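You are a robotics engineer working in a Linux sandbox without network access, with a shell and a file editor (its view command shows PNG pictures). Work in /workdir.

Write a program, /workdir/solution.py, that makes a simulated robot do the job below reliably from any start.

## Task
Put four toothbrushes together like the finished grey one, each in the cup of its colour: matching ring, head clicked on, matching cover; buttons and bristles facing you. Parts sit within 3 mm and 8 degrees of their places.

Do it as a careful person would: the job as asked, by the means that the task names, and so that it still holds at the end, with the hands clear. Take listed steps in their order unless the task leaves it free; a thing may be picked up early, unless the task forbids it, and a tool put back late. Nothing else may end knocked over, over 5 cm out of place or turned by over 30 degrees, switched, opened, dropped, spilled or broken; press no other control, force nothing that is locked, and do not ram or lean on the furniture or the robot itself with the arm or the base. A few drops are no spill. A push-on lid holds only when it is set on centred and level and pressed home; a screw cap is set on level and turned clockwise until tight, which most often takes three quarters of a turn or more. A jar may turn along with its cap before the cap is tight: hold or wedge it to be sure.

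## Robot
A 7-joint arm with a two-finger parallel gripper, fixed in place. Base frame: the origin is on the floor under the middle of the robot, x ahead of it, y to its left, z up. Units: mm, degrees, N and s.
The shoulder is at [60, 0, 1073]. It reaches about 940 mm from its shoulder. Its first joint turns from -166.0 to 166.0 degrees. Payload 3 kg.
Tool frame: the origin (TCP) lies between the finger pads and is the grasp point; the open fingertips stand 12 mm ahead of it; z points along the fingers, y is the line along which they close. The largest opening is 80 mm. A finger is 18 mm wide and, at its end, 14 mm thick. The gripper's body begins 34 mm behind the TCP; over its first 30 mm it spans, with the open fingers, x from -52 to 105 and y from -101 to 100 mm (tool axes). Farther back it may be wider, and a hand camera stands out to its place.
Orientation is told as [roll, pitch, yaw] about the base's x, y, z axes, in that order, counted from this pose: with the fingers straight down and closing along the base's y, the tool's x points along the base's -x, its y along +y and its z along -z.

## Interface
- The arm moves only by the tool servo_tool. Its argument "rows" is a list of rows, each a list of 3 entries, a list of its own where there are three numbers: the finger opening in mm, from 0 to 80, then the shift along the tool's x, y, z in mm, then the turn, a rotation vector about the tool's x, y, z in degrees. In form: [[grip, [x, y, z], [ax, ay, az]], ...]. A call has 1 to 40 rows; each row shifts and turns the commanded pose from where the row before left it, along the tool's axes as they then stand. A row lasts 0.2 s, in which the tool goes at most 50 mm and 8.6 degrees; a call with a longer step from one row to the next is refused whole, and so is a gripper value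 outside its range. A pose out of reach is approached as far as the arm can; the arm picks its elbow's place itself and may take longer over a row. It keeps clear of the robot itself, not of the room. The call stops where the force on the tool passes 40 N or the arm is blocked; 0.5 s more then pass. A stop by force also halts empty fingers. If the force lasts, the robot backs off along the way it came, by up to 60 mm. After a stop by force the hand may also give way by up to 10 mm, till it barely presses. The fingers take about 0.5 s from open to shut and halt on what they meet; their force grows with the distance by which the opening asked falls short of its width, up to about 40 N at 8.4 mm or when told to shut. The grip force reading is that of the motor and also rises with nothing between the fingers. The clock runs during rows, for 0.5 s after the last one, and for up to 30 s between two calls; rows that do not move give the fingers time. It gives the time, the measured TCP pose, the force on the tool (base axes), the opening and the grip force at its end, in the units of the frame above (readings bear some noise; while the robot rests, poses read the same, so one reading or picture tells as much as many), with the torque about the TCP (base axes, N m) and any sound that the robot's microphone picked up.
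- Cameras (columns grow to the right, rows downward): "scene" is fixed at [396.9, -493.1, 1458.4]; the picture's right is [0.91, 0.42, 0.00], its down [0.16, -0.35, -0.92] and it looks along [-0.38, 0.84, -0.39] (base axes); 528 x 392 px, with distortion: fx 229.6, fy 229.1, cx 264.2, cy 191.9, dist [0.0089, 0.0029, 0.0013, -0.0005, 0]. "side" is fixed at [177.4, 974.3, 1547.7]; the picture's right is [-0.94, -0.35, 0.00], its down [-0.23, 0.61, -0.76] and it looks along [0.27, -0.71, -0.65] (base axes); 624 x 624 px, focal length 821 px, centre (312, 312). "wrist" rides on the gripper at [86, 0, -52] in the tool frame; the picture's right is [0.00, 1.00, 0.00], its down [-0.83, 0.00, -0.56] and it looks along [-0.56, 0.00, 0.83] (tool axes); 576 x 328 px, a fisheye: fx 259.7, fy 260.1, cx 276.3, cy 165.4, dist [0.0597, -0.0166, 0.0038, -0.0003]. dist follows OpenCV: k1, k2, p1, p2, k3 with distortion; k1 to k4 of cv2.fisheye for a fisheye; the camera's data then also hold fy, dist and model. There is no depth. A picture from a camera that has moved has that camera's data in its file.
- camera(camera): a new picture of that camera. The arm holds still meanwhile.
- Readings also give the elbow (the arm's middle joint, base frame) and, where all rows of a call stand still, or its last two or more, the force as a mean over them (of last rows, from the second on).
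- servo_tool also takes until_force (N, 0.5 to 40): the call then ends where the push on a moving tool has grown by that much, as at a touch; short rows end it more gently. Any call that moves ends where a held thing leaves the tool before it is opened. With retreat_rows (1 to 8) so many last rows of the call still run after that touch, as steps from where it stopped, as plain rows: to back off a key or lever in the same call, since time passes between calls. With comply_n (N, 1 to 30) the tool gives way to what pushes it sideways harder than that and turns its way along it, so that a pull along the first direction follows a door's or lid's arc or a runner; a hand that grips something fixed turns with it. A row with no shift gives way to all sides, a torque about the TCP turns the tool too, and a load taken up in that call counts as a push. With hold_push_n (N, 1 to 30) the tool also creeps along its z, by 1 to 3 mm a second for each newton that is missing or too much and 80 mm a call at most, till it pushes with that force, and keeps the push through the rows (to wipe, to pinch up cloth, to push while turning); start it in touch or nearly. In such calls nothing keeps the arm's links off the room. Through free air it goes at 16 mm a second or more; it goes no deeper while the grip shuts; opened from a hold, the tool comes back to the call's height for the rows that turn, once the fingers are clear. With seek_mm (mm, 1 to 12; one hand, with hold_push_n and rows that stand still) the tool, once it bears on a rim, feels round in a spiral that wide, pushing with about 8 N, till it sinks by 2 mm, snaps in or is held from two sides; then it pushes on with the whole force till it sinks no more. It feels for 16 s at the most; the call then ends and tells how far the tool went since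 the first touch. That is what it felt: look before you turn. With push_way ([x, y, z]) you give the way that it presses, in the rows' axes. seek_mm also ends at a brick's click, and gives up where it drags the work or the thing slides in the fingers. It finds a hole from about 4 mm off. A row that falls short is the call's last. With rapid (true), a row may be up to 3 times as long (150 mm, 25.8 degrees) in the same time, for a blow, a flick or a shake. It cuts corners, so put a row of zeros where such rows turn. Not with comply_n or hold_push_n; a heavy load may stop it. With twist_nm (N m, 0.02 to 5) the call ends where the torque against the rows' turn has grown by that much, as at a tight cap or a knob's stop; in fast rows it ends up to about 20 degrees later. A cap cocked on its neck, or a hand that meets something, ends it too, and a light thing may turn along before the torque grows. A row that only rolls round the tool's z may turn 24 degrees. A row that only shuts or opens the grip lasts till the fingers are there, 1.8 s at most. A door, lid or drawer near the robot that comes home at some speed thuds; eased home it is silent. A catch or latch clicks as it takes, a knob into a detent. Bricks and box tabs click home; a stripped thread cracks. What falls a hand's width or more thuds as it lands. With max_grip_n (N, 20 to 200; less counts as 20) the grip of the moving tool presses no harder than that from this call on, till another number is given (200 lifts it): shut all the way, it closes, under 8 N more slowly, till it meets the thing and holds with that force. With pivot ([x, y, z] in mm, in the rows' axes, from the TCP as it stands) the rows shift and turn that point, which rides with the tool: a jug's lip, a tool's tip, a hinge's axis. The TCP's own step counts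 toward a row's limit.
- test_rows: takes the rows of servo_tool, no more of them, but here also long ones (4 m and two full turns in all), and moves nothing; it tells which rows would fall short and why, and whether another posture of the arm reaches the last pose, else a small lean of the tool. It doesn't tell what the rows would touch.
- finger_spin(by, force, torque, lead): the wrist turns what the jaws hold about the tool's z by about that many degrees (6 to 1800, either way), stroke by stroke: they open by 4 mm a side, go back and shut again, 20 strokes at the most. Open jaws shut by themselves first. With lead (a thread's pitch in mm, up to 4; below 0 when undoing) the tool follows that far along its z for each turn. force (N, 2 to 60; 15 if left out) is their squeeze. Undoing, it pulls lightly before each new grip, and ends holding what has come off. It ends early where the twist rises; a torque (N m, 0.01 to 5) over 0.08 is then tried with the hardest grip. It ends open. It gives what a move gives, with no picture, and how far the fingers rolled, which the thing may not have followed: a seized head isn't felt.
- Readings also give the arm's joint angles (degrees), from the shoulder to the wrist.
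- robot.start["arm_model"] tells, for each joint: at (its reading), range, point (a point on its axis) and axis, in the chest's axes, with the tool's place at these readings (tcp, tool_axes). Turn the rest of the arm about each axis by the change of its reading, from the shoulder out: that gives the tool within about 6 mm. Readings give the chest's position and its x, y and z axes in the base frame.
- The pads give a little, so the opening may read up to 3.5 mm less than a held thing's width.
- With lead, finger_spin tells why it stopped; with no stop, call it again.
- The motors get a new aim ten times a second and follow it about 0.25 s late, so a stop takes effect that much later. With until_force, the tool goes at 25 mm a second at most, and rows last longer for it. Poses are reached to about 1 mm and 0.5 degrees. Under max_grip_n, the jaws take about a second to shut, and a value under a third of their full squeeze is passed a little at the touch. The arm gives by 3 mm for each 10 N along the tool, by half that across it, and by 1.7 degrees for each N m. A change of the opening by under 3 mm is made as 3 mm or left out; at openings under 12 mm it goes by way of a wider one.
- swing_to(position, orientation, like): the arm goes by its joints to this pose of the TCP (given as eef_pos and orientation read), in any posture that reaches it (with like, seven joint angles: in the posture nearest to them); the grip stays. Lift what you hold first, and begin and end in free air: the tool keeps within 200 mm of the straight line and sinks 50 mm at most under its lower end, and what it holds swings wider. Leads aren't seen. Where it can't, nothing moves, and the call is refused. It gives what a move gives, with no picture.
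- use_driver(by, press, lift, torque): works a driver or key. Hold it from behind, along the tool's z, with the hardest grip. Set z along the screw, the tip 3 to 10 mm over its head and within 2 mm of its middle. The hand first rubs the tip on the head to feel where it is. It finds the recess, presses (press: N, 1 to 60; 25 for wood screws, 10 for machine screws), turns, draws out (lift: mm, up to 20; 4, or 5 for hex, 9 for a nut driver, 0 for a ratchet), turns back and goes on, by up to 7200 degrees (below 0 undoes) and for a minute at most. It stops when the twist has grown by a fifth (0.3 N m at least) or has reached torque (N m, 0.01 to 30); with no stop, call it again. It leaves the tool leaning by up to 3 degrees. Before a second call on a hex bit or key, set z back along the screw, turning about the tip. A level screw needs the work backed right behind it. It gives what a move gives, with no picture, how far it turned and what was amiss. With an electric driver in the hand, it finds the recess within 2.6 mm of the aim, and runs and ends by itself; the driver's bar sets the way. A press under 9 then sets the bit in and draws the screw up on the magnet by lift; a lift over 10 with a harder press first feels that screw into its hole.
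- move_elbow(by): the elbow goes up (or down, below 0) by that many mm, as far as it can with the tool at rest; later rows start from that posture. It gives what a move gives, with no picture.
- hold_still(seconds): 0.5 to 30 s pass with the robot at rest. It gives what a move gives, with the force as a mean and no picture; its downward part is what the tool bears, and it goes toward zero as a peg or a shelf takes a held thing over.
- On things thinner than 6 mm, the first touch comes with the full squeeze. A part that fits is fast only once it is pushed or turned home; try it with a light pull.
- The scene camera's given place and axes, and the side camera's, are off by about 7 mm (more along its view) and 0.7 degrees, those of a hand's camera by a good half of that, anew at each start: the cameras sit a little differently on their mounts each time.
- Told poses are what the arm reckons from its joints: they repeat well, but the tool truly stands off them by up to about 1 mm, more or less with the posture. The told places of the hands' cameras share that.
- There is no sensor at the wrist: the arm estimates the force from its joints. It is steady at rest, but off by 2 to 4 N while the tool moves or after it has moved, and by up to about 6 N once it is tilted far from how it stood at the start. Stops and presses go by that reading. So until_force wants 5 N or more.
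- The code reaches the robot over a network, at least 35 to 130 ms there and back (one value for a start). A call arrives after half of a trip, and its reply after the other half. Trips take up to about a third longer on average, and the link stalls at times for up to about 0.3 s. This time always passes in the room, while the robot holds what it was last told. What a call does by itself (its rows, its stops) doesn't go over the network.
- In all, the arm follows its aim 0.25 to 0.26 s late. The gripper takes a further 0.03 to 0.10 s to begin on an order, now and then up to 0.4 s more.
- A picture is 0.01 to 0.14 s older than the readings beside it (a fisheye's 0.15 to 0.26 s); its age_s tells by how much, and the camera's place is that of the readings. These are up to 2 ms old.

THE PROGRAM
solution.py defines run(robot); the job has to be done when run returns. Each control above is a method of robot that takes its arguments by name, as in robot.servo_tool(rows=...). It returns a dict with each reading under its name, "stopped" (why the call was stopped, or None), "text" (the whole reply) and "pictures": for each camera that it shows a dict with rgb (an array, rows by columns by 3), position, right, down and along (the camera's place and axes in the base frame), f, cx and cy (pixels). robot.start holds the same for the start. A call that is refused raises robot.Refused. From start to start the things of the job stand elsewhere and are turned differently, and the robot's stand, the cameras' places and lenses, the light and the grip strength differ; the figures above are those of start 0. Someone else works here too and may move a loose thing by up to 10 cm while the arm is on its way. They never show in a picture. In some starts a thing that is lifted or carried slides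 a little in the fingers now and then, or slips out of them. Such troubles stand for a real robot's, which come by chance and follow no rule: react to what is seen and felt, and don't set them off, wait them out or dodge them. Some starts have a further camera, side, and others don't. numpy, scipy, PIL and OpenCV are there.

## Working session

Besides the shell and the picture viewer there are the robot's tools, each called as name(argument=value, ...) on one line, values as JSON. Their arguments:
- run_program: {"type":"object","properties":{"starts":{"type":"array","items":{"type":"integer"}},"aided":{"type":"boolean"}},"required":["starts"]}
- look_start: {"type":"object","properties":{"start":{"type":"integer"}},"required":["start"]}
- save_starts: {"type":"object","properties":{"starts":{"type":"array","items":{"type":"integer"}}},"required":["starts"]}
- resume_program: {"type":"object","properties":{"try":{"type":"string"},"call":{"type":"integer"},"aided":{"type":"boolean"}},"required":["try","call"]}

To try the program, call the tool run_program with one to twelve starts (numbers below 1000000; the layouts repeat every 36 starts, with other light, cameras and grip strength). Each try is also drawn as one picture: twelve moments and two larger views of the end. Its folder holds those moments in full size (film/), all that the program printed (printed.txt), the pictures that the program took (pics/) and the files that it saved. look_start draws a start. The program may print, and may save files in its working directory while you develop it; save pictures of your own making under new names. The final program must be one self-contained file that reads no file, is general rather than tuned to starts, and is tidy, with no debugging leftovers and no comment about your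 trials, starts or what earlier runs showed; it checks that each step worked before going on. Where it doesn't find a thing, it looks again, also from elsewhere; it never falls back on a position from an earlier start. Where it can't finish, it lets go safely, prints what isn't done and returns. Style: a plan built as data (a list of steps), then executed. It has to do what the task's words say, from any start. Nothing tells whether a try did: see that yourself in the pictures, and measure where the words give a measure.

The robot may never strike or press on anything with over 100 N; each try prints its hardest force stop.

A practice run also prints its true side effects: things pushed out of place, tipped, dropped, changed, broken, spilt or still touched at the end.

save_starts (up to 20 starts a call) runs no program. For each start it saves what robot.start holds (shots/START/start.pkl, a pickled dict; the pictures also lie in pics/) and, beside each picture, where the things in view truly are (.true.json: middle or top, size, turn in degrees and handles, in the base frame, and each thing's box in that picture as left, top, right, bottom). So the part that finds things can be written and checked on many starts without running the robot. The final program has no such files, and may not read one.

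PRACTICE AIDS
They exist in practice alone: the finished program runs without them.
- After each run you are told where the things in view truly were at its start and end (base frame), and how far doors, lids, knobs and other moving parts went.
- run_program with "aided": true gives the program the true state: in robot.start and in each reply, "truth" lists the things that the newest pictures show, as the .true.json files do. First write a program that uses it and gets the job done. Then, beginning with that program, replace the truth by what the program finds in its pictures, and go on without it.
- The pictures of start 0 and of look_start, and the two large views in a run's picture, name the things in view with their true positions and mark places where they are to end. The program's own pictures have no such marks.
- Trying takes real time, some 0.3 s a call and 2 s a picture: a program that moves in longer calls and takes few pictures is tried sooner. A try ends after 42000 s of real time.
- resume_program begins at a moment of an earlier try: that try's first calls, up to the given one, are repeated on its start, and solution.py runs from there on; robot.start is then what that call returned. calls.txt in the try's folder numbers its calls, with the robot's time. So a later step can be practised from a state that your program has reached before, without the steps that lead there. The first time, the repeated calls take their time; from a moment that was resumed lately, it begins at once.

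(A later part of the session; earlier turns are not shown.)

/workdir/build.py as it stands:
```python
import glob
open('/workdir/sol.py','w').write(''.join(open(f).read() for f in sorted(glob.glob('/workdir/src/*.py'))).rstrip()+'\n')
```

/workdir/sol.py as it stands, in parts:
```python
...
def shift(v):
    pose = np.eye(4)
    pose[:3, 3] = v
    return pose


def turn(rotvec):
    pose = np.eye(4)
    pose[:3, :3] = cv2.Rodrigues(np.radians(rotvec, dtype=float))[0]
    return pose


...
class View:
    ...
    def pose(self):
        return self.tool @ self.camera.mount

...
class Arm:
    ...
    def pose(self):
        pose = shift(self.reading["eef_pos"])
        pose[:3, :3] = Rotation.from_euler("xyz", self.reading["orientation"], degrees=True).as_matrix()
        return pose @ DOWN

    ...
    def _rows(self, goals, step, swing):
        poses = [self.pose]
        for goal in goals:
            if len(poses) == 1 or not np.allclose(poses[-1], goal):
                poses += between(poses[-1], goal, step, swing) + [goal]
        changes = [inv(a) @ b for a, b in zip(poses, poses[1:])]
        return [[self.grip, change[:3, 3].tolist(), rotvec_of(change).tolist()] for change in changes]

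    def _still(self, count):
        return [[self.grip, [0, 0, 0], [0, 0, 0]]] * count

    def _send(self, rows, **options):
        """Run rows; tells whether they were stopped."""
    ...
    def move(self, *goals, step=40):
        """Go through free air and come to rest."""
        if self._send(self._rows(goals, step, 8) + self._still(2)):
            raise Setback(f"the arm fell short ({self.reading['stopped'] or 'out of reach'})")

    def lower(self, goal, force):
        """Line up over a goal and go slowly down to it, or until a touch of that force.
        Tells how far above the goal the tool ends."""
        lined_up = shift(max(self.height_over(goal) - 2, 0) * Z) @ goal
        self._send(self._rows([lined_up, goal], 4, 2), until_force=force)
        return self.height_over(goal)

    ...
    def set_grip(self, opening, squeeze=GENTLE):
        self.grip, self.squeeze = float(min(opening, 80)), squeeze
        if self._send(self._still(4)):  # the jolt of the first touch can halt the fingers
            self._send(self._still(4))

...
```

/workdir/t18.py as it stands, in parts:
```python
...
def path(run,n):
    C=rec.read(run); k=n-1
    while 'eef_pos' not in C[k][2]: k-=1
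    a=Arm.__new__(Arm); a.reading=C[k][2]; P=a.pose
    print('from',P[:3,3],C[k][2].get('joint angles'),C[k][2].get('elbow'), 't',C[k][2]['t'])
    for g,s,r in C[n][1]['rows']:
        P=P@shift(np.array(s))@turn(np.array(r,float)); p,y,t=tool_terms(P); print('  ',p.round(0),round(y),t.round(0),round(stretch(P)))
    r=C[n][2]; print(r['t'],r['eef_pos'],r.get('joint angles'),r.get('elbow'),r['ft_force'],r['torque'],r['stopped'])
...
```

View /workdir/v/peek.png

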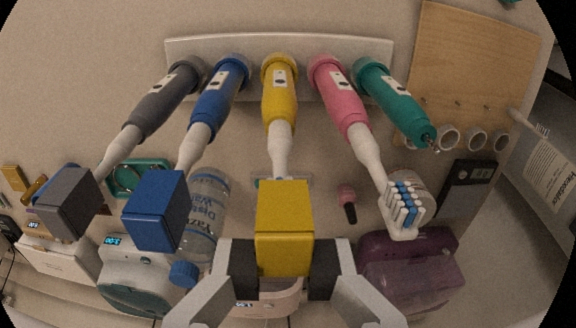

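```bash
cd /workdir; ls runs | tr '\n' ' ' | tail -c 1500; echo; ls -la runs/033_start1005 runs/034* runs/035* | head -60; cat exp.py | head -60; cat dv.py
```

```text
25_start31 025_start32 025_start33 025_start47 026_start22 026_start24 026_start27 026_start29 026_start30 026_start32 027_start18 027_start20 027_start27 027_start3 027_start30 027_start35 028_start11 028_start14 028_start20 028_start26 028_start32 028_start35 028_start5 028_start9 029_start109 029_start110 029_start112 029_start114 029_start115 029_start116 029_start118 029_start120 029_start121 029_start124 029_start125 029_start127 030_start110 031_start121 031_start124 032_start121 033_start1000 033_start1001 033_start1002 033_start1003 033_start1004 033_start1005 034_start1005 035_start1005 036_start1005 037_start1005 038_start2016 038_start2017 038_start2018 038_start2019 038_start2020 038_start2021 038_start2022 038_start2023 038_start2024 038_start2025 038_start2026 038_start2027 039_start2018 040_start2017 040_start2018 040_start2028 040_start2029 040_start2030 040_start2031 040_start2032 040_start2033 040_start2034 040_start2035 040_start2036 040_start2037 041_start2038 041_start2039 041_start2040 041_start2041 041_start2042 041_start2043 041_start2044 041_start2045 041_start2046 041_start2047 041_start2048 041_start2049 042_start2042 042_start2043 042_start2044 043_start2029 043_start2031 043_start2034 043_start2038 043_start2046 043_start2047 043_start2048 043_start2049 044_start2029 045_start3022 045_start3023 045_start3024 045_start3025 045_start3026 045_start3027 045_start3028 045_start3029 045_start3030 045_start3031 045_start3032 045_start3033 046_start3027 
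runs/033_start1005:
total 1624
drwxr-xr-x   2 agent agent    4096 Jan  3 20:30 .
drwxr-xr-x 182 agent agent    4096 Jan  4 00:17 ..
-rw-r--r--   1 agent agent    8172 Jan  1  1970 calls.txt
-rw-r--r--   1 agent agent 1552599 Jan  1  1970 film.png
-rw-r--r--   1 agent agent      63 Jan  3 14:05 printed.txt
-rw-r--r--   1 agent agent   84028 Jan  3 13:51 solution.py

runs/034_start1005:
total 1596
drwxr-xr-x   2 agent agent    4096 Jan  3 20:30 .
drwxr-xr-x 182 agent agent    4096 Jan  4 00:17 ..
-rw-r--r--   1 agent agent    6328 Jan  1  1970 calls.txt
-rw-r--r--   1 agent agent 1606018 Jan  1  1970 film.png
-rw-r--r--   1 agent agent    1212 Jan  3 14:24 printed.txt
-rw-r--r--   1 agent agent     301 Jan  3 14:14 solution.py

runs/035_start1005:
total 1008
drwxr-xr-x   2 agent agent    4096 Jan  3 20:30 .
drwxr-xr-x 182 agent agent    4096 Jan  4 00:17 ..
-rw-r--r--   1 agent agent    6351 Jan  1  1970 calls.txt
-rw-r--r--   1 agent agent 1006934 Jan  1  1970 film.png
-rw-r--r--   1 agent agent    1189 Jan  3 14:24 printed.txt
-rw-r--r--   1 agent agent     301 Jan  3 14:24 solution.py
def run(robot):
    import sys; sys.stdout=open('log.txt','w',buffering=1)
    d=Dev(robot)
    U=np.array([1,-1,0])/2**.5;V=np.array([1,1,0])/2**.5;Z=np.array([0,0,1.])
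    O=np.array([404,587,0.])
    P=lambda u,v,z:O+u*U+v*V+z*Z
    top=P(454.7,-84.3,1107); R=toolR(45)
    d.go(top+60*Z,R,30)
    def probe(x,y):
        p=top-R@[x,y,0]; d.go(p+20*Z,R,quiet=True)
        L=robot.servo_tool(rows=[[30,[0,0,5],[0,0,0]]]*34,until_force=6)
        z=L['eef_pos'][2]; d.p=np.r_[p[:2],z]; print('probe',x,y,round(z-1107,1)); d.go(p+20*Z,quiet=True)
    for x in (-70,-64,-61,-58,-50,-30,-22,22,28,31,34,37,40,43,46,50,55,60,65,70,80,90,100,105,110,114,118): probe(x,0)
    for x in (-50,-43,-40,-37,-34,-31,-28,28,31,34,37,40,43,50): probe(x,65)
    for y in (30,36,39,42,45,48,51,54,60,90,100,104,108,111,114,-104,-108,-111,-114): probe(0,y)
    for y in (20,23,26,29,32,-23,-26,-29): probe(-55,y)
    for y in (18,21,24,27,-21,-24): probe(88,y)
"""dev helpers on recordings"""
import build,sys,time,pickle,glob,rec
from sol import *
import sol
np.set_printoptions(suppress=True,linewidth=200,precision=2,legacy='1.25')
L=pickle.load(open('/workdir/layouts.pkl','rb'))
def cmp(p,s,truth=None):
    c=p.foot+p.axis*(165.5/2 if p.kind=='handle' else p.shape.size[2]/2)
    if p.kind=='head': c=c-p.pose[:3,1]*2.5
    T=[t for t in (truth or L[s%36]) if p.kind in t['name']]
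    if not T: return c
    t=min(T,key=lambda t:norm(t['centre']-c)); return '%s tilt %.0f/%d yaw %.0f/%d'%((c-t['centre']).round(1),np.degrees(np.arccos(min(1,p.axis[2]))),t['tilt'],bearing(p.pose[:3,0]),t['yaw'])
def overlay(v,p,size=50,k=6,held=False,reach=2):
    c=v.project(p.centre); o=c-size/2
    im=cv2.warpAffine(v.rgb,np.array([[k,0,-o[0]*k],[0,k,-o[1]*k]],float),(int(size*k),int(size*k)),flags=cv2.INTER_CUBIC)
    for col,piece in [(p.tint,b) for b in p.shape.pieces+(p.shape.extras if p.tint=='pale' else [])]+[m[:2] for m in p.shape.marks if p.kind=='head' and facing(p,m,v)>.3]:
        P,q,n=v.outline(apply(p.pose,piece)); e,ok=v.edges(q,n,col,reach); w=held|((P-p.foot)@p.axis>p.shape.hidden)
        for a,b,f,ww in zip(q,q+e[:,None]*n,ok,w):
            cv2.circle(im,((a-o)*k).astype(int),1,(255,255,255) if ww else (0,0,0),-1)
            if f and ww: cv2.circle(im,((b-o)*k).astype(int),1,(255,0,0),-1)
    return im
def save(rows,f='/workdir/v/s.png'):
    from PIL import Image
    rows=[np.hstack(r) if isinstance(r,list) else r for r in rows]; w=max(r.shape[1] for r in rows)
    Image.fromarray(np.vstack([np.pad(r,((0,0),(0,w-r.shape[1]),(0,0))) for r in rows])).save(f)
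def scene(run,stop=None):
    sc=Scene(Arm(rec.Player(run,stop))); sc.seen=[]; look=sc.look
    def lk(): v=look(); v.n=sc.arm.robot.n; sc.seen.append(v); return v
    sc.look=lk; return sc
def hmap(t,k=1):
    H=t.layers[...,0]-t.layers.min(); im=cv2.applyColorMap(np.clip(16*H**.5,0,255).astype(np.uint8),cv2.COLORMAP_TURBO)[...,::-1]
    im=cv2.warpAffine(np.ascontiguousarray(im.transpose(1,0,2)[::-1]),cv2.getRotationMatrix2D((500,500),45,1),(1000,1000))[240:760,110:890]
    return cv2.resize(im,None,fx=k,fy=k)
def explored(run,fresh=False):
    """(scene after explore, {call: View}, calls)"""
    import os; f=run+'/sc.pkl'
    if fresh or not os.path.exists(f):
        sc=scene(run); sc.explore(); del sc.look,sc.seen; [v._tints.clear() for v in sc.first_sight[0]]; sc.arm=None; pickle.dump(sc,open(f,'wb'))
    sc=pickle.load(open(f,'rb')); C=rec.read(run); V={}; w=80
    for i,(n,kw,r) in enumerate(C):
        w=r.get('gripper_width',w)
        if n=='camera': V[i]=View(r['pictures']['wrist'],w,sc.camera); V[i].truth=r.get('truth')
    return sc,V,C
def get(sc,name): return [p for p in sc.parts if str(p)==name][0]
def replay(run,stop):
    """the worker as it was when call `stop` was due (cached)"""
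    import os; f=f'{run}/w{stop}.pkl'
    if not os.path.exists(f):
        keep=[]; init=Worker.__init__
        def spy(s,r): init(s,r); keep.append(s)
        Worker.__init__=spy
        if os.path.exists('hack.py'): exec(open('hack.py').read(),sol.__dict__)
        try: sol.run(rec.Player(run,stop))
        except rec.End as e: print('end',e)
        w=keep[0]; w.arm.robot=None; [v._tints.clear() for v in w.scene.first_sight[0]]; pickle.dump(w,open(f,'wb'))
    return pickle.load(open(f,'rb'))
def show(p,w,n=3): return [(round(x.cost),x.hold[:3,3].round(0),[(round(t[1]), round(norm(t[2]))) for t in [tool_terms(g@x.hold) for g in (p.pose,x.goal) if g is not None]]) for x in w[:n]]
```

```bash
cd /workdir; for r in 034 035 036 037; do echo == $r; head -c 1500 runs/${r}_start1005/printed.txt; echo; wc -l runs/${r}_start1005/calls.txt; done; tail -30 runs/037_start1005/solution.py; cat devsolution.py rec.py
```

```text
== 034
t: 616.5
eef_pos: [690.4, 335.9, 1176.9]
orientation: [-10.0, -8.1, 45.6]
ft_force: [3.0, -1.1, 0.9]
torque: [0.06, 0.39, 0.07]
gripper_width: 27.5
grasp_force: 3.5
joint angles: [45.1, 23.9, -20.0, 74.8, 1.0, 71.7, -17.6]
elbow: [220.0, 120.9, 1329.8]
joints allow a turn about the tool's z of: [140.0, -200.0]
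chest position: [0.1, -0.4, 1073.1]
chest axes: [[1.0, -0.0001, -0.0001], [0.0001, 1.0, 0.0004], [0.0001, -0.0004, 1.0]]
stops so far: 1, the hardest at 348 N
stopped in row 12: the force on the tool passed its limit at 348 N (the readings are from after the stop); the commanded pose is now the measured one
[('handle', [598.0, 421.0, 958.0], -45.0, 0), ('r ring', [598.0, 421.0, 1015.0], -11.0, 0), ('handle', [633.0, 385.0, 958.0], -44.0, 0), ('r ring', [632.0, 385.0, 1015.0], 59.0, 0), ('handle', [669.0, 350.0, 959.0], -36.0, 1), ('r ring', [668.0, 351.0, 1015.0], 47.0, 1), (' cover', [671.0, 347.0, 1092.0], 12.0, 0), ('handle', [706.0, 315.0, 959.0], -39.0, 2), ('r ring', [708.0, 317.0, 1016.0], 162.0, 2), (' cover', [707.0, 313.0, 1094.0], 146.0, 1), ('h head', [631.0, 384.0, 1062.0], -45.0, 0), ('h head', [669.0, 349.0, 1062.0], 10.0, 1), ('h head', [707.0, 315.0, 1063.0], -34.0, 1)]

299 runs/034_start1005/calls.txt
== 035
t: 621.9
eef_pos: [664.1, 349.2, 1119.5]
orientation: [-0.1, 0.5, 45.2]
ft_force: [0.6, 2.2, 2.4]
torque: [-0.23, 0.15, 0.08]
gripper_width: 0.0
grasp_force: 15.3
joint angles: [42.0, 28.3, -16.4, 72.9, 7.5, 80.3, -19.0]
elbow: [239.0, 128.9, 1313.8]
joints allow a turn about the tool's z of: [150.0, -200.0]
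chest position: [-0.0, 0.0, 1073.1]
chest axes: [[1.0, 0.0, 0.0], [0.0, 1.0, 0.0], [0.0, 0.0, 1.0]]
stops so far: 1, the hardest at 348 N
stopped in row 24: the force on the tool changed by as much as was asked; the commanded pose now lies on the row's line, as far along as the tool got
[('handle', [598.0, 421.0, 958.0], -45.0, 0), ('r ring', [598.0, 421.0, 1015.0], -11.0, 0), ('handle', [633.0, 385.0, 958.0], -44.0, 0), ('r ring', [632.0, 385.0, 1015.0], 59.0, 0), ('handle', [668.0, 349.0, 958.0], -36.0, 0), ('r ring', [668.0, 350.0, 1015.0], 47.0, 0), (' cover', [670.0, 345.0, 1092.0], 12.0, 0), ('handle', [704.0, 314.0, 958.0], -39.0, 0), ('r ring', [704.0, 315.0, 1015.0], 161.0, 0), (' cover', [702.0, 310.0, 1093.0], 146.0, 2), ('h head', [631.0, 384.0, 1062.0], -45.0, 0), ('h head', [669.0, 347.0, 1062.0], 10.0, 0), ('h head', [702.0, 312.0, 1063.0], -34.0, 0)]

300 runs/035_start1005/calls.txt
== 036

322 runs/036_start1005/calls.txt
== 037

384 runs/037_start1005/calls.txt
import sys; sys.path.insert(0,'/workdir')
from sol import *
def run(robot):
    sys.stdout=open('/workdir/exp.txt','w',buffering=1)
    a=Arm(robot); a.grip=0.0
    def show(tag):
        r=a.reading
        print(tag,r['eef_pos'],r['orientation'],r['ft_force'],r['gripper_width'],r['grasp_force'],r.get('heard') or '',(r['stopped'] or '')[:70])
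    show('start')
    p0=a.pose; rng=np.random.default_rng(0)
    for d in range(40):
        a.lower(shift(np.append(rng.normal(0,.4,2)+(.5,0),-41))@p0,8); show(d)
        if 'passed' in (a.reading['stopped'] or ''): break
        if a.pose[2,3]<1099.5:
            a.set_grip(26); a.move(shift(-33.4*Z)@p0); a.set_grip(0)
        a.move(p0,step=8)
import sys; sys.path.insert(0,'/workdir')
import sol,rec,traceback,numpy,os,pickle
def run(robot):
    sys.stdout=open('log.txt','w',buffering=1); numpy.set_printoptions(suppress=True,linewidth=200,legacy='1.25')
    if robot.start.get('t',1)>0:
        w=pickle.load(open('/workdir/resume.pkl','rb'))
        def init(s,r): s.__dict__=w.__dict__; s.arm.robot=r
        sol.Worker.__init__=init
        def explore(s): pass
        sol.Worker.explore=explore
    if os.path.exists('/workdir/hack.py'): exec(open('/workdir/hack.py').read(),sol.__dict__)
    try: sol.run(rec.Recorder(robot))
    except Exception: print(traceback.format_exc())
"""dev only: record a try's replies, or play them back offline"""
import pickle,cv2,numpy as np,copy
def pack(r):
    r=dict(r); r['pictures']={k:dict(v,rgb=cv2.imencode('.png',np.ascontiguousarray(v['rgb']))[1]) for k,v in r.get('pictures',{}).items() if k=='wrist'}; return r
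def unpack(r):
    for v in r['pictures'].values(): v['rgb']=cv2.imdecode(v['rgb'],1)
    return r
class Recorder:
    def __init__(s,robot):
        s.robot=robot; s.start=robot.start; s.Refused=robot.Refused; s.f=open('rec.pkl','wb'); s.n=0; s.put('start',{},robot.start)
    def put(s,name,kw,r):
        pickle.dump((name,kw,pack(r)),s.f); s.f.flush()
        if s.f.tell()>30e6: s.f=open('rec.pkl.%04d'%s.n,'wb')
    def __getattr__(s,name):
        def call(**kw):
            r=getattr(s.robot,name)(**kw); s.n+=1; s.put(name,kw,r); s.last=r; return r
        return call
def read(run):
    out=[]
    import glob
    for name in [run+'/rec.pkl']+sorted(glob.glob(run+'/rec.pkl.*')):
      with open(name,'rb') as f:
        try:
            while True: n,kw,r=pickle.load(f); out.append((n,kw,unpack(r)))
        except EOFError: pass
    return out
class End(BaseException): pass
class Player:
    class Refused(Exception): pass
    def __init__(s,run,stop=None): s.calls=read(run)[:stop]; s.start=s.calls[0][2]; s.n=0
    def __getattr__(s,name):
        if name.startswith('__'): raise AttributeError(name)
        def call(**kw):
            s.n+=1
            if s.n>=len(s.calls) or s.calls[s.n][0]!=name: raise End(f'call {s.n} {name}')
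            s.last=s.calls[s.n][2]; return s.last
        return call
```

```bash
cd /workdir; python build.py; cat > e10.py <<'E'
import sys; sys.path.insert(0,'/workdir')
from sol import *
def run(robot):
    sys.stdout=open('/workdir/exp.txt','w',buffering=1)
    a=Arm(robot); a.grip=0.0
    def show(tag):
        r=a.reading
        print(tag,r['t'],r['eef_pos'],r['orientation'],r['ft_force'],r['gripper_width'],r.get('heard') or '',(r['stopped'] or '')[:75])
    def truth():
        c=robot.camera(camera='wrist')
        print([(t['name'][-6:],t['centre'],t['yaw'],t['tilt']) for t in c['truth'] if 'centre' in t and t['centre'][2]>940 and norm(np.array(t['centre'][:2])-(596,277))<15])
    show('start'); truth()
    p0=a.pose; rng=np.random.default_rng(0)
    seat=shift(-33*Z)@p0
    a.lower(shift(-3*Z)@seat,8); show('first'); truth()
    a.move(shift(6*Z)@seat,step=4)
    for h in (3,2,1.5,1,.5,0,-.5,-1,-1.5,-2,-3):
        a._send(a._rows([shift(h*Z)@seat],1,1)+a._still(3)); show(h)
    a.move(shift(6*Z)@seat,step=4)
    for d in range(60):
        off=shift(np.append(rng.normal(0,.4,2),0))@seat@turn(rng.normal(0,1,3)*(.3,.3,1))
        goals=[shift(h*Z)@off for h in (5,-3.5)*5]+[shift(5*Z)@off]
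        rows=a._rows(goals,4.3,2)[:40]
        a._send(rows)
        if a.reading['stopped'] or d%10==0: show(d); truth()
        a.move(shift(5*Z)@seat,step=4)
E
cp e10.py solution.py
```

```text
(no output)
```

resume_program(try="045_start3027", call=333, aided=true)

```text
start 3027: the program ran to its end; ended at 1150 s after 142 calls; force stops 0; side effects: tb cover yellow is still touched; picture: runs/047_start3027/film.png
truly, at the start (base frame, mm): toothbrush handle middle [483.0, 508.0, 950.0], turned -45.0 degrees; marker ring middle [401.0, 421.0, 872.0], turned -150.0 degrees; bristle cover middle [306.0, 385.0, 874.0], turned 72.0 degrees; toothbrush handle middle [444.0, 547.0, 950.0], turned -45.0 degrees; marker ring middle [652.0, 372.0, 864.0], turned 60.0 degrees; bristle cover middle [407.0, 307.0, 874.0], turned -110.0 degrees; toothbrush handle middle [404.0, 587.0, 950.0], turned -45.0 degrees; marker ring middle [526.0, 211.0, 864.0], turned 101.0 degrees; bristle cover middle [349.0, 350.0, 874.0], turned -98.0 degrees; toothbrush handle middle [523.0, 468.0, 950.0], turned -45.0 degrees; marker ring middle [258.0, 500.0, 864.0], turned -176.0 degrees; bristle cover middle [292.0, 454.0, 882.0], turned 160.0 degrees; brush head middle [365.0, 548.0, 910.0], turned -45.0 degrees; brush head middle [405.0, 509.0, 910.0], turned -45.0 degrees; brush head middle [445.0, 469.0, 910.0], turned -45.0 degrees; brush head middle [485.0, 430.0, 910.0], turned -45.0 degrees
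truly, at the end (base frame, mm): toothbrush handle middle [527.0, 350.0, 958.0], turned -45.0 degrees; marker ring middle [527.0, 351.0, 1015.0], turned -139.0 degrees; bristle cover middle [306.0, 385.0, 874.0], turned 72.0 degrees; toothbrush handle middle [562.0, 314.0, 958.0], turned -46.0 degrees; marker ring middle [562.0, 315.0, 1015.0], turned -61.0 degrees; bristle cover middle [407.0, 307.0, 874.0], turned -110.0 degrees; toothbrush handle middle [598.0, 280.0, 959.0], turned -44.0 degrees; marker ring middle [598.0, 281.0, 1016.0], turned 134.0 degrees; bristle cover middle [595.0, 278.0, 1105.0], turned -45.0 degrees; toothbrush handle middle [633.0, 244.0, 958.0], turned -45.0 degrees; marker ring middle [634.0, 244.0, 1015.0], turned 140.0 degrees; bristle cover middle [630.0, 241.0, 1092.0], turned 136.0 degrees; brush head middle [365.0, 548.0, 910.0], turned -45.0 degrees; brush head middle [560.0, 312.0, 1062.0], turned -45.0 degrees; brush head middle [597.0, 279.0, 1062.0], turned -45.0 degrees; brush head middle [631.0, 242.0, 1062.0], turned -44.0 degrees
```

```bash
cd /workdir; cp clean.py solution.py; cat exp.txt
```

```text
start 623.8 [594.5, 277.0, 1132.1] [-0.4, -0.1, 45.0] [0.3, 0.0, -0.9] 17.7  
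[('handle', [597.0, 279.0, 958.0], -45.0, 0), ('r ring', [597.0, 280.0, 1015.0], 131.0, 0), (' cover', [594.0, 277.0, 1124.0], -45.0, 1), ('h head', [596.0, 277.0, 1062.0], -45.0, 0)]
first 626.9 [595.1, 277.1, 1100.2] [-0.4, -0.1, 45.0] [1.0, -0.3, -0.7] 17.7  stopped in row 12: the force on the tool changed by as much as was asked; t
[('handle', [597.0, 279.0, 958.0], -45.0, 0), ('r ring', [597.0, 280.0, 1015.0], 131.0, 0), (' cover', [595.0, 277.0, 1092.0], -45.0, 1), ('h head', [596.0, 278.0, 1062.0], -45.0, 0)]
3 630.4 [594.2, 277.2, 1102.7] [-0.4, -0.1, 45.0] [1.4, 0.0, -0.6] 17.7  
2 632.1 [594.0, 277.1, 1101.2] [-0.4, -0.1, 45.0] [1.5, 0.6, -0.2] 17.7  
1.5 633.7 [594.6, 276.4, 1100.3] [-0.4, -0.1, 45.0] [1.6, 1.4, -0.3] 17.7  
1 635.2 [595.1, 277.6, 1100.3] [-0.4, -0.1, 45.0] [0.4, -0.8, 0.4] 17.7  
0.5 636.9 [594.2, 277.1, 1100.3] [-0.4, -0.1, 45.0] [1.8, -0.9, 2.3] 17.7  
0 638.7 [594.2, 277.2, 1100.3] [-0.4, -0.1, 45.0] [1.7, -0.8, 4.1] 17.7  
-0.5 640.4 [594.8, 276.8, 1100.2] [-0.4, -0.3, 45.0] [1.2, -0.4, 7.0] 17.7  
-1 642.4 [595.2, 277.5, 1100.0] [-0.4, -0.4, 45.0] [0.1, -0.3, 10.3] 17.7  
-1.5 644.3 [594.2, 276.9, 1100.0] [-0.5, -0.5, 45.0] [2.2, 0.6, 12.6] 17.7  
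-2 646.2 [594.4, 276.8, 1099.9] [-0.3, -0.3, 45.0] [2.7, 0.6, 19.3] 17.7  
-3 648.4 [594.5, 277.0, 1091.9] [-0.6, 0.4, 45.0] [0.6, 0.8, 12.0] 17.7  
0 657.5 [594.5, 277.3, 1104.2] [-0.8, -0.1, 45.5] [1.0, 1.2, -1.7] 17.7  
[('handle', [598.0, 280.0, 959.0], -44.0, 0), ('r ring', [598.0, 281.0, 1015.0], 133.0, 0), (' cover', [595.0, 278.0, 1104.0], -44.0, 4), ('h head', [597.0, 279.0, 1062.0], -45.0, 0)]
10 740.3 [594.7, 276.3, 1104.5] [-0.7, 0.1, 46.3] [0.9, 0.4, -3.0] 17.7  
[('handle', [598.0, 280.0, 959.0], -44.0, 0), ('r ring', [598.0, 281.0, 1016.0], 134.0, 0), (' cover', [595.0, 277.0, 1105.0], -44.0, 4), ('h head', [596.0, 279.0, 1062.0], -45.0, 0)]
20 823.9 [594.1, 277.1, 1104.1] [-0.2, -0.6, 44.3] [1.5, 0.5, -2.1] 17.7  
[('handle', [598.0, 280.0, 959.0], -44.0, 0), ('r ring', [598.0, 281.0, 1016.0], 133.0, 0), (' cover', [594.0, 278.0, 1104.0], -46.0, 4), ('h head', [596.0, 279.0, 1062.0], -45.0, 0)]
30 907.0 [594.4, 276.5, 1104.0] [-0.2, 0.0, 44.8] [0.6, 0.1, -2.0] 17.7  
[('handle', [598.0, 280.0, 959.0], -44.0, 0), ('r ring', [598.0, 280.0, 1016.0], 133.0, 0), (' cover', [595.0, 277.0, 1104.0], -45.0, 4), ('h head', [596.0, 279.0, 1062.0], -46.0, 0)]
40 990.2 [594.4, 276.9, 1104.1] [0.4, 0.2, 44.4] [1.9, 0.5, -0.6] 17.7  
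[('handle', [598.0, 280.0, 959.0], -43.0, 0), ('r ring', [598.0, 281.0, 1016.0], 134.0, 0), (' cover', [595.0, 278.0, 1104.0], -46.0, 3), ('h head', [597.0, 279.0, 1062.0], -45.0, 0)]
50 1073.3 [594.0, 277.0, 1103.4] [-0.5, -0.2, 44.3] [1.5, 1.0, -3.2] 17.7  
[('handle', [598.0, 280.0, 959.0], -43.0, 0), ('r ring', [598.0, 280.0, 1016.0], 134.0, 0), (' cover', [594.0, 278.0, 1104.0], -46.0, 4), ('h head', [596.0, 279.0, 1062.0], -45.0, 0)]
```

```bash
cd /workdir; cat > e10.py <<'E'
import sys; sys.path.insert(0,'/workdir')
from sol import *
def run(robot):
    sys.stdout=open('/workdir/exp.txt','w',buffering=1)
    a=Arm(robot); a.grip=0.0
    def show(tag):
        r=a.reading
        print(tag,r['t'],r['eef_pos'],r['orientation'],r['ft_force'],r['gripper_width'],r.get('heard') or '',(r['stopped'] or '')[:75])
    def truth():
        c=robot.camera(camera='wrist')
        print([(t['name'][-6:],t['centre'],t['yaw'],t['tilt']) for t in c['truth'] if 'centre' in t and t['centre'][2]>940 and norm(np.array(t['centre'][:2])-(596,277))<15])
    p0=a.pose; rng=np.random.default_rng(0)
    seat=shift(-31.8*Z)@p0
    a.move(shift(6*Z)@seat,step=4)
    spikes=0
    for d in range(90):
        off=shift(np.append(rng.normal(0,.5,2),0))@seat@turn(rng.normal(0,1,3)*(.3,.3,1))
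        goals=[shift(h*Z)@off for h in (5,-3.5)*5]+[shift(5*Z)@off]
        rows=a._rows(goals,4.3,2)[:40]
        a._send(rows)
        spikes+=bool(a.reading['stopped'])
        if a.reading['stopped'] or d%10==0: show(d); truth()
        if spikes>5: break
        a.move(shift(5*Z)@seat,step=4)
E
cp e10.py solution.py
```

```text
(no output)
```

resume_program(try="045_start3027", call=333, aided=true)

```text
start 3027: the program ran to its end; ended at 1375 s after 190 calls; force stops 0; side effects: tb cover yellow is still touched; picture: runs/048_start3027/film.png
truly, at the start (base frame, mm): toothbrush handle middle [483.0, 508.0, 950.0], turned -45.0 degrees; marker ring middle [401.0, 421.0, 872.0], turned -150.0 degrees; bristle cover middle [306.0, 385.0, 874.0], turned 72.0 degrees; toothbrush handle middle [444.0, 547.0, 950.0], turned -45.0 degrees; marker ring middle [652.0, 372.0, 864.0], turned 60.0 degrees; bristle cover middle [407.0, 307.0, 874.0], turned -110.0 degrees; toothbrush handle middle [404.0, 587.0, 950.0], turned -45.0 degrees; marker ring middle [526.0, 211.0, 864.0], turned 101.0 degrees; bristle cover middle [349.0, 350.0, 874.0], turned -98.0 degrees; toothbrush handle middle [523.0, 468.0, 950.0], turned -45.0 degrees; marker ring middle [258.0, 500.0, 864.0], turned -176.0 degrees; bristle cover middle [292.0, 454.0, 882.0], turned 160.0 degrees; brush head middle [365.0, 548.0, 910.0], turned -45.0 degrees; brush head middle [405.0, 509.0, 910.0], turned -45.0 degrees; brush head middle [445.0, 469.0, 910.0], turned -45.0 degrees; brush head middle [485.0, 430.0, 910.0], turned -45.0 degrees
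truly, at the end (base frame, mm): toothbrush handle middle [527.0, 350.0, 958.0], turned -45.0 degrees; marker ring middle [527.0, 351.0, 1015.0], turned -139.0 degrees; bristle cover middle [306.0, 385.0, 874.0], turned 72.0 degrees; toothbrush handle middle [562.0, 314.0, 958.0], turned -46.0 degrees; marker ring middle [562.0, 315.0, 1015.0], turned -61.0 degrees; bristle cover middle [407.0, 307.0, 874.0], turned -110.0 degrees; toothbrush handle middle [595.0, 278.0, 959.0], turned -36.0 degrees; marker ring middle [594.0, 278.0, 1016.0], turned 128.0 degrees; bristle cover middle [589.0, 273.0, 1099.0], turned -58.0 degrees; toothbrush handle middle [633.0, 244.0, 958.0], turned -45.0 degrees; marker ring middle [634.0, 244.0, 1015.0], turned 140.0 degrees; bristle cover middle [630.0, 241.0, 1092.0], turned 136.0 degrees; brush head middle [365.0, 548.0, 910.0], turned -45.0 degrees; brush head middle [560.0, 312.0, 1062.0], turned -45.0 degrees; brush head middle [591.0, 275.0, 1062.0], turned -61.0 degrees; brush head middle [631.0, 242.0, 1062.0], turned -44.0 degrees
```

```bash
cd /workdir; cp clean.py solution.py; cat exp.txt
```

```text
0 633.3 [595.1, 276.5, 1105.0] [-0.7, 0.0, 45.5] [1.4, 0.5, -2.7] 22.9  
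[('handle', [596.0, 278.0, 959.0], -41.0, 1), ('r ring', [596.0, 278.0, 1016.0], 120.0, 1), (' cover', [591.0, 273.0, 1100.0], -70.0, 4), ('h head', [593.0, 275.0, 1062.0], -69.0, 2)]
10 716.1 [594.5, 276.5, 1105.5] [0.0, 0.0, 46.6] [0.7, -0.4, -1.3] 21.7  
[('handle', [596.0, 278.0, 959.0], -41.0, 1), ('r ring', [595.0, 278.0, 1016.0], 120.0, 1), (' cover', [590.0, 273.0, 1100.0], -65.0, 1), ('h head', [592.0, 275.0, 1062.0], -69.0, 2)]
20 799.6 [595.1, 277.8, 1105.2] [-0.4, -0.5, 44.3] [1.6, 1.2, -2.3] 21.4  
[('handle', [596.0, 278.0, 959.0], -41.0, 1), ('r ring', [595.0, 279.0, 1016.0], 120.0, 1), (' cover', [590.0, 274.0, 1099.0], -66.0, 1), ('h head', [592.0, 276.0, 1062.0], -69.0, 1)]
30 883.1 [594.7, 276.9, 1105.8] [-0.3, -0.2, 45.1] [1.7, 0.8, -2.3] 21.1  
[('handle', [596.0, 278.0, 959.0], -41.0, 1), ('r ring', [595.0, 278.0, 1016.0], 121.0, 1), (' cover', [589.0, 273.0, 1100.0], -64.0, 1), ('h head', [592.0, 275.0, 1062.0], -68.0, 1)]
40 966.4 [594.3, 276.7, 1105.4] [0.4, 0.2, 44.4] [1.2, 1.0, -3.2] 20.8  
[('handle', [596.0, 278.0, 959.0], -40.0, 1), ('r ring', [594.0, 278.0, 1016.0], 122.0, 2), (' cover', [589.0, 273.0, 1099.0], -63.0, 1), ('h head', [591.0, 275.0, 1062.0], -66.0, 2)]
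50 1049.6 [595.1, 276.5, 1106.1] [-0.8, -0.3, 44.1] [0.4, 1.3, -1.9] 20.5  
[('handle', [596.0, 278.0, 959.0], -38.0, 1), ('r ring', [595.0, 277.0, 1016.0], 124.0, 1), (' cover', [589.0, 272.0, 1100.0], -63.0, 1), ('h head', [592.0, 275.0, 1062.0], -65.0, 1)]
60 1132.9 [594.4, 276.9, 1105.6] [-0.5, -1.1, 44.8] [1.5, 1.5, -2.3] 20.1  
[('handle', [596.0, 278.0, 959.0], -37.0, 1), ('r ring', [594.0, 278.0, 1016.0], 125.0, 2), (' cover', [589.0, 273.0, 1100.0], -61.0, 1), ('h head', [591.0, 275.0, 1062.0], -63.0, 2)]
70 1215.7 [593.7, 278.5, 1105.6] [-0.1, -0.2, 43.4] [2.0, -0.1, -2.1] 20.1  
[('handle', [595.0, 279.0, 959.0], -37.0, 1), ('r ring', [594.0, 279.0, 1016.0], 126.0, 2), (' cover', [588.0, 275.0, 1100.0], -61.0, 1), ('h head', [591.0, 276.0, 1062.0], -63.0, 2)]
80 1298.6 [594.4, 277.5, 1105.3] [-0.2, 0.4, 46.4] [2.2, 0.2, -0.8] 19.8  
[('handle', [595.0, 278.0, 959.0], -36.0, 2), ('r ring', [594.0, 278.0, 1016.0], 127.0, 2), (' cover', [589.0, 273.0, 1100.0], -58.0, 0), ('h head', [591.0, 275.0, 1062.0], -62.0, 2)]
```

```bash
cd /workdir; cat > e10.py <<'E'
import sys; sys.path.insert(0,'/workdir')
from sol import *
def run(robot):
    sys.stdout=open('/workdir/exp.txt','w',buffering=1)
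    a=Arm(robot); a.grip=0.0
    def truth(tag):
        r=a.reading
        c=robot.camera(camera='wrist')
        T={t['name'].split()[-1]:t for t in c['truth'] if 'centre' in t and t['centre'][2]>940 and norm(np.array(t['centre'][:2])-(596,277))<15}
        print(tag,r['eef_pos'],r['orientation'],r['gripper_width'],a.sounds,(r['stopped'] or '')[30:75],*[f"{k[:4]} {T[k]['centre'][2]:.0f} {T[k]['yaw']:.0f}/{T[k]['tilt']}" for k in ('handle','head','cover') if k in T])
        a.sounds=''
        return T
    p0=a.pose; rng=np.random.default_rng(0)
    seat=shift(-31.8*Z)@p0
    a.move(shift(6*Z)@seat,step=4)
    last=truth('s')
    for d in range(30):
        if d%3==0: off=shift(np.append(rng.normal(0,.5,2),0))@seat@turn(rng.normal(0,1,3)*(.3,.3,1))
        a._send(a._rows([shift(h*Z)@off for h in (5,-3.5,5)],4.3,2))
        T=truth(d)
        if abs(T['head']['yaw']-last['head']['yaw'])>3 or abs(a.pose[2,3]-T['cover']['centre'][2]-8.3)>2:
            for k in range(2):
                a.set_grip(30); a.move(seat,step=4); a.set_grip(0)
            a.move(shift(5*Z)@seat,step=4); T=truth('  redo')
        last=T
E
cp e10.py solution.py
```

```text
(no output)
```

resume_program(try="045_start3027", call=333, aided=true)

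```text
start 3027: the program ran to its end; ended at 704 s after 70 calls; force stops 0; side effects: tb cover yellow is still touched; picture: runs/049_start3027/film.png
truly, at the start (base frame, mm): toothbrush handle middle [483.0, 508.0, 950.0], turned -45.0 degrees; marker ring middle [401.0, 421.0, 872.0], turned -150.0 degrees; bristle cover middle [306.0, 385.0, 874.0], turned 72.0 degrees; toothbrush handle middle [444.0, 547.0, 950.0], turned -45.0 degrees; marker ring middle [652.0, 372.0, 864.0], turned 60.0 degrees; bristle cover middle [407.0, 307.0, 874.0], turned -110.0 degrees; toothbrush handle middle [404.0, 587.0, 950.0], turned -45.0 degrees; marker ring middle [526.0, 211.0, 864.0], turned 101.0 degrees; bristle cover middle [349.0, 350.0, 874.0], turned -98.0 degrees; toothbrush handle middle [523.0, 468.0, 950.0], turned -45.0 degrees; marker ring middle [258.0, 500.0, 864.0], turned -176.0 degrees; bristle cover middle [292.0, 454.0, 882.0], turned 160.0 degrees; brush head middle [365.0, 548.0, 910.0], turned -45.0 degrees; brush head middle [405.0, 509.0, 910.0], turned -45.0 degrees; brush head middle [445.0, 469.0, 910.0], turned -45.0 degrees; brush head middle [485.0, 430.0, 910.0], turned -45.0 degrees
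truly, at the end (base frame, mm): toothbrush handle middle [527.0, 350.0, 958.0], turned -45.0 degrees; marker ring middle [527.0, 351.0, 1015.0], turned -139.0 degrees; bristle cover middle [306.0, 385.0, 874.0], turned 72.0 degrees; toothbrush handle middle [562.0, 314.0, 958.0], turned -46.0 degrees; marker ring middle [562.0, 315.0, 1015.0], turned -61.0 degrees; bristle cover middle [407.0, 307.0, 874.0], turned -110.0 degrees; toothbrush handle middle [598.0, 280.0, 959.0], turned -45.0 degrees; marker ring middle [597.0, 280.0, 1015.0], turned 130.0 degrees; bristle cover middle [594.0, 278.0, 1099.0], turned -46.0 degrees; toothbrush handle middle [633.0, 244.0, 958.0], turned -45.0 degrees; marker ring middle [634.0, 244.0, 1015.0], turned 140.0 degrees; bristle cover middle [630.0, 241.0, 1092.0], turned 135.0 degrees; brush head middle [365.0, 548.0, 910.0], turned -45.0 degrees; brush head middle [560.0, 312.0, 1062.0], turned -45.0 degrees; brush head middle [596.0, 279.0, 1062.0], turned -45.0 degrees; brush head middle [631.0, 242.0, 1062.0], turned -44.0 degrees
```

```bash
cd /workdir; cp clean.py solution.py; cat exp.txt
```

```text
s [594.7, 277.5, 1105.7] [-0.4, -0.1, 45.0] 17.7   hand 958 -45/0 head 1062 -45/0 cove 1098 -45/1
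0 [594.6, 276.3, 1105.6] [-0.4, -0.1, 45.5] 17.7   hand 958 -45/0 head 1062 -45/0 cove 1098 -44/1
1 [594.2, 277.2, 1104.8] [-0.4, -0.1, 45.5] 17.7   hand 958 -45/0 head 1062 -45/0 cove 1097 -44/0
2 [594.8, 276.4, 1105.2] [-0.9, 0.0, 45.5] 17.7   hand 958 -45/0 head 1062 -45/0 cove 1098 -44/1
3 [594.8, 278.1, 1105.5] [-0.4, -0.1, 46.5] 17.7   hand 959 -45/0 head 1062 -45/0 cove 1098 -43/1
4 [594.7, 277.9, 1105.7] [-1.1, -0.5, 46.5] 17.7   hand 959 -45/0 head 1062 -45/0 cove 1098 -43/1
5 [594.7, 277.9, 1104.8] [-0.5, -0.2, 46.0] 17.7   hand 959 -45/0 head 1062 -44/0 cove 1098 -44/0
6 [594.0, 276.5, 1105.7] [0.4, -0.3, 46.3] 17.7   hand 958 -45/0 head 1062 -44/0 cove 1098 -44/1
7 [594.0, 277.2, 1105.6] [0.4, -0.3, 46.3] 17.7   hand 959 -45/0 head 1062 -44/0 cove 1098 -44/1
8 [594.7, 277.2, 1105.2] [0.1, 0.0, 46.3] 17.7   hand 958 -45/0 head 1062 -44/0 cove 1098 -44/0
9 [593.9, 276.8, 1104.6] [-0.4, 0.1, 44.0] 17.7   hand 958 -45/0 head 1062 -44/0 cove 1097 -46/0
10 [594.5, 276.3, 1105.5] [-0.4, 0.2, 44.0] 17.7   hand 958 -45/0 head 1062 -44/0 cove 1098 -46/0
11 [593.9, 276.9, 1105.2] [0.0, -0.5, 44.0] 17.7   hand 958 -45/0 head 1062 -44/0 cove 1098 -46/1
12 [594.0, 277.4, 1105.2] [-0.4, 0.2, 44.0] 17.7   hand 959 -45/0 head 1062 -44/0 cove 1098 -46/0
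13 [594.5, 278.0, 1106.0] [-0.4, 0.1, 44.0] 17.7   hand 959 -45/0 head 1062 -44/0 cove 1099 -46/0
14 [594.9, 277.6, 1104.8] [0.1, 0.1, 44.0] 17.7   hand 959 -45/0 head 1062 -45/0 cove 1098 -46/0
15 [594.6, 276.0, 1105.4] [0.0, -0.4, 45.0] 17.7   hand 958 -45/0 head 1062 -45/0 cove 1099 -45/1
16 [594.0, 277.2, 1105.1] [-0.5, -0.3, 44.4] 17.7   hand 959 -45/0 head 1062 -45/0 cove 1098 -46/1
17 [595.1, 276.0, 1106.1] [0.1, 0.1, 44.9] 17.7   hand 958 -45/0 head 1062 -45/0 cove 1099 -45/0
18 [594.1, 277.4, 1104.9] [-0.5, -0.3, 44.9] 17.7   hand 959 -45/0 head 1062 -45/0 cove 1098 -45/1
19 [593.4, 276.8, 1104.9] [-0.4, 0.2, 44.9] 17.7   hand 959 -45/0 head 1062 -45/0 cove 1099 -45/0
  redo [594.6, 277.6, 1105.4] [-0.5, -0.3, 44.9] 17.7   hand 959 -45/0 head 1062 -45/0 cove 1098 -45/4
20 [594.7, 276.5, 1105.9] [-0.4, 0.2, 44.9] 17.7   hand 959 -45/0 head 1062 -45/0 cove 1098 -45/4
21 [594.0, 276.6, 1104.8] [-0.4, 0.2, 43.6] 17.7   hand 958 -45/0 head 1062 -45/0 cove 1097 -46/4
22 [594.5, 277.1, 1104.8] [-0.4, 0.2, 43.6] 17.7   hand 959 -45/0 head 1062 -45/0 cove 1098 -46/3
23 [595.0, 276.2, 1106.4] [-0.4, 0.2, 43.6] 17.7   hand 959 -45/0 head 1062 -45/0 cove 1099 -46/3
24 [593.7, 278.2, 1105.1] [-0.7, 0.0, 44.4] 17.7   hand 959 -45/0 head 1062 -45/0 cove 1098 -45/4
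25 [594.0, 277.8, 1105.0] [-0.7, 0.0, 44.9] 17.7   hand 959 -45/0 head 1062 -45/0 cove 1098 -45/4
26 [594.0, 277.6, 1105.2] [-0.7, 0.0, 44.9] 17.7   hand 959 -45/0 head 1062 -45/0 cove 1098 -45/4
27 [594.1, 277.5, 1105.2] [-1.1, 0.6, 43.4] 17.7   hand 959 -45/0 head 1062 -45/0 cove 1098 -46/3
28 [594.3, 277.4, 1105.2] [-1.1, 0.6, 43.4] 17.7   hand 959 -45/0 head 1062 -45/0 cove 1098 -46/3
29 [594.6, 278.0, 1105.6] [-1.1, 0.6, 43.9] 17.7   hand 959 -45/0 head 1062 -45/0 cove 1099 -46/3
```

```bash
cd /workdir; python - <<'E'
import glob,re,numpy as np,collections
S=collections.defaultdict(list); N=collections.defaultdict(list)
for f in sorted(glob.glob('runs/0[34]*/log.txt')+glob.glob('runs/02[89]*/log.txt')):
    kind=None; cur=[]
    for l in open(f):
        if not l.startswith(' '):
            if kind and cur: S[kind].append(cur[-1]); N[kind].append((f[5:18],cur))
            cur=[]; kind=l.split()[2] if l.startswith('fit_on') else None
        elif l.split()[0]=='short': cur.append(float(l.split()[1]))
    if kind and cur: S[kind].append(cur[-1]); N[kind].append((f[5:18],cur))
for k,v in S.items(): print(k,len(v),np.percentile(v,[0,1,5,25,50,75,95,99,100]).round(1))
print([n for n in N['cover'] if len(n[1])>1])
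print(sorted(S['cover'])[:15],sorted(S['cover'])[-25:])
E
cat > e10.py <<'E'
import sys; sys.path.insert(0,'/workdir')
from sol import *
def run(robot):
    sys.stdout=open('/workdir/exp.txt','w',buffering=1)
    a=Arm(robot); a.grip=0.0
    def truth(tag):
        r=a.reading
        c=robot.camera(camera='wrist')
        T={t['name'].split()[-1]:t for t in c['truth'] if 'centre' in t and t['centre'][2]>940 and norm(np.array(t['centre'][:2])-(596,277))<15}
        print(tag,r['gripper_width'],a.sounds,(r['stopped'] or '')[30:75],*[f"{T[k]['centre'][2]:.0f} {T[k]['yaw']:.0f}/{T[k]['tilt']}" for k in ('handle','head','cover') if k in T])
        a.sounds=''
        return T
    p0=a.pose; rng=np.random.default_rng(0)
    seat=shift(-31.8*Z)@p0
    a.move(shift(6*Z)@seat,step=4)
    for d in range(120):
        off=shift(np.append(rng.normal(0,.5,2),rng.uniform(1.5,5)))@seat@turn(rng.normal(0,1,3)*(.3,.3,1))
        a.move(shift(5*Z)@off,off,step=4)
        a.set_grip(27)
        if d%4==0 or a.reading['stopped']: truth(d)
        a.move(seat,step=6); a.set_grip(0)
        if abs(a.opening-17.6)>.5 or a.reading['stopped']: truth('odd %d'%d)
E
cp e10.py solution.py
```

```text
handle 222 [-2.  -1.6 -0.7  0.1  0.6  1.2  1.9  2.8 55.5]
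ring 217 [-1.6 -1.3 -0.5  0.1  0.7  1.1  1.8  2.3 23.9]
head 215 [0.1 3.  4.7 5.9 6.4 6.8 7.2 7.4 7.6]
cover 215 [-2.7 -1.7 -0.9 -0.1  0.4  1.   1.8  2.4 24.4]
[('028_start11/l', [25.0, 25.0, 24.9, 25.0, 24.8, 25.0, 25.0, 24.8, 24.5, 24.4, 22.4, 22.4, 22.5, 22.5, -1.6]), ('028_start35/l', [26.6, 26.1, 0.8]), ('029_start124/', [23.9, 23.8, 23.8, 23.8, 23.6, 23.7, 25.5, 25.5, 25.5, 25.5, 23.7, 23.7, 23.5, 23.4, 23.2, 23.3, -0.7]), ('038_start2019', [24.3, 24.4]), ('038_start2019', [25.1, 24.3, 1.1]), ('038_start2019', [26.2, 0.9]), ('040_start2018', [24.1, 24.1, 24.2, 24.0, 0.2]), ('040_start2018', [25.2, 24.9, 24.8, 24.8, 24.8, 24.7, 24.8, 24.7, 24.7, 24.7, 23.1, 23.0, -0.8]), ('040_start2032', [37.3, 37.3, 37.1, 37.1, 37.0, 36.9, 36.9, 36.8, 36.8, 36.6, 36.3, 10.9]), ('042_start2043', [24.2, 23.5, 0.5]), ('043_start2038', [26.1, 26.0, 26.0, 26.0, 26.0, 25.8, 26.1, 26.0, 25.7, 25.7, 25.7, 25.7, -0.1])]
[-2.7, -1.8, -1.7, -1.7, -1.6, -1.6, -1.3, -1.2, -1.0, -1.0, -0.9, -0.9, -0.9, -0.9, -0.8] [1.5, 1.5, 1.5, 1.5, 1.6, 1.6, 1.7, 1.8, 1.8, 1.8, 1.8, 1.8, 1.8, 1.8, 1.8, 1.8, 1.8, 1.9, 1.9, 1.9, 2.0, 2.0, 2.5, 10.9, 24.4]
```

resume_program(try="045_start3027", call=333, aided=true)

```text
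start 3027: the program ran to its end; ended at 1458 s after 511 calls; force stops 0; side effects: tb cover yellow is still touched; picture: runs/050_start3027/film.png
truly, at the start (base frame, mm): toothbrush handle middle [483.0, 508.0, 950.0], turned -45.0 degrees; marker ring middle [401.0, 421.0, 872.0], turned -150.0 degrees; bristle cover middle [306.0, 385.0, 874.0], turned 72.0 degrees; toothbrush handle middle [444.0, 547.0, 950.0], turned -45.0 degrees; marker ring middle [652.0, 372.0, 864.0], turned 60.0 degrees; bristle cover middle [407.0, 307.0, 874.0], turned -110.0 degrees; toothbrush handle middle [404.0, 587.0, 950.0], turned -45.0 degrees; marker ring middle [526.0, 211.0, 864.0], turned 101.0 degrees; bristle cover middle [349.0, 350.0, 874.0], turned -98.0 degrees; toothbrush handle middle [523.0, 468.0, 950.0], turned -45.0 degrees; marker ring middle [258.0, 500.0, 864.0], turned -176.0 degrees; bristle cover middle [292.0, 454.0, 882.0], turned 160.0 degrees; brush head middle [365.0, 548.0, 910.0], turned -45.0 degrees; brush head middle [405.0, 509.0, 910.0], turned -45.0 degrees; brush head middle [445.0, 469.0, 910.0], turned -45.0 degrees; brush head middle [485.0, 430.0, 910.0], turned -45.0 degrees
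truly, at the end (base frame, mm): toothbrush handle middle [527.0, 350.0, 958.0], turned -45.0 degrees; marker ring middle [527.0, 351.0, 1015.0], turned -139.0 degrees; bristle cover middle [306.0, 385.0, 874.0], turned 72.0 degrees; toothbrush handle middle [562.0, 314.0, 958.0], turned -46.0 degrees; marker ring middle [562.0, 315.0, 1015.0], turned -61.0 degrees; bristle cover middle [407.0, 307.0, 874.0], turned -110.0 degrees; toothbrush handle middle [598.0, 280.0, 958.0], turned -44.0 degrees; marker ring middle [598.0, 280.0, 1015.0], turned 131.0 degrees; bristle cover middle [594.0, 277.0, 1092.0], turned -45.0 degrees; toothbrush handle middle [633.0, 244.0, 958.0], turned -45.0 degrees; marker ring middle [634.0, 244.0, 1015.0], turned 140.0 degrees; bristle cover middle [630.0, 241.0, 1092.0], turned 136.0 degrees; brush head middle [365.0, 548.0, 910.0], turned -45.0 degrees; brush head middle [560.0, 312.0, 1062.0], turned -45.0 degrees; brush head middle [596.0, 278.0, 1062.0], turned -46.0 degrees; brush head middle [631.0, 242.0, 1062.0], turned -44.0 degrees
```

```bash
cd /workdir; cp clean.py solution.py; cat exp.txt
```

```text
0 27.6   958 -45/0 1062 -45/0 1092 -45/1
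4 27.6   958 -45/0 1062 -45/0 1092 -45/5
8 27.6   958 -45/0 1062 -45/0 1092 -45/1
12 27.6   958 -46/0 1062 -46/0 1092 -45/4
16 27.6   958 -43/0 1062 -43/1 1092 -47/3
20 27.6   958 -43/0 1062 -44/0 1092 -44/2
24 27.6   958 -43/0 1062 -44/0 1092 -43/3
28 27.6   958 -45/0 1062 -46/0 1092 -46/2
32 27.6   958 -44/0 1062 -45/0 1092 -45/4
36 27.6   958 -44/0 1062 -45/0 1092 -45/4
40 27.6   958 -43/0 1062 -44/0 1092 -44/4
44 27.6   958 -44/0 1062 -44/0 1092 -44/4
48 27.6   958 -41/0 1062 -42/0 1092 -43/4
52 27.6   958 -42/0 1062 -43/0 1092 -45/4
56 27.6   958 -44/0 1062 -45/0 1092 -45/4
60 27.6   958 -46/0 1062 -47/0 1092 -47/5
64 27.6   958 -45/0 1062 -47/0 1092 -45/4
68 27.6   958 -45/0 1062 -46/0 1092 -47/4
72 27.6   958 -45/0 1062 -46/0 1092 -49/2
76 27.6   958 -45/0 1062 -46/0 1092 -46/4
80 27.6   958 -44/0 1062 -45/0 1092 -47/4
84 27.6   958 -42/0 1062 -43/0 1092 -43/4
88 27.6   958 -42/0 1062 -44/0 1092 -44/3
92 27.6   958 -42/0 1062 -44/0 1092 -45/4
96 27.6   958 -43/0 1062 -44/0 1092 -44/3
100 27.6   958 -43/0 1062 -45/0 1092 -45/3
104 27.6   958 -44/0 1062 -45/0 1092 -45/4
108 27.6   958 -42/0 1062 -43/0 1092 -44/1
112 27.6   958 -42/0 1062 -44/0 1092 -45/4
116 27.6   958 -44/0 1062 -46/0 1092 -46/3
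```

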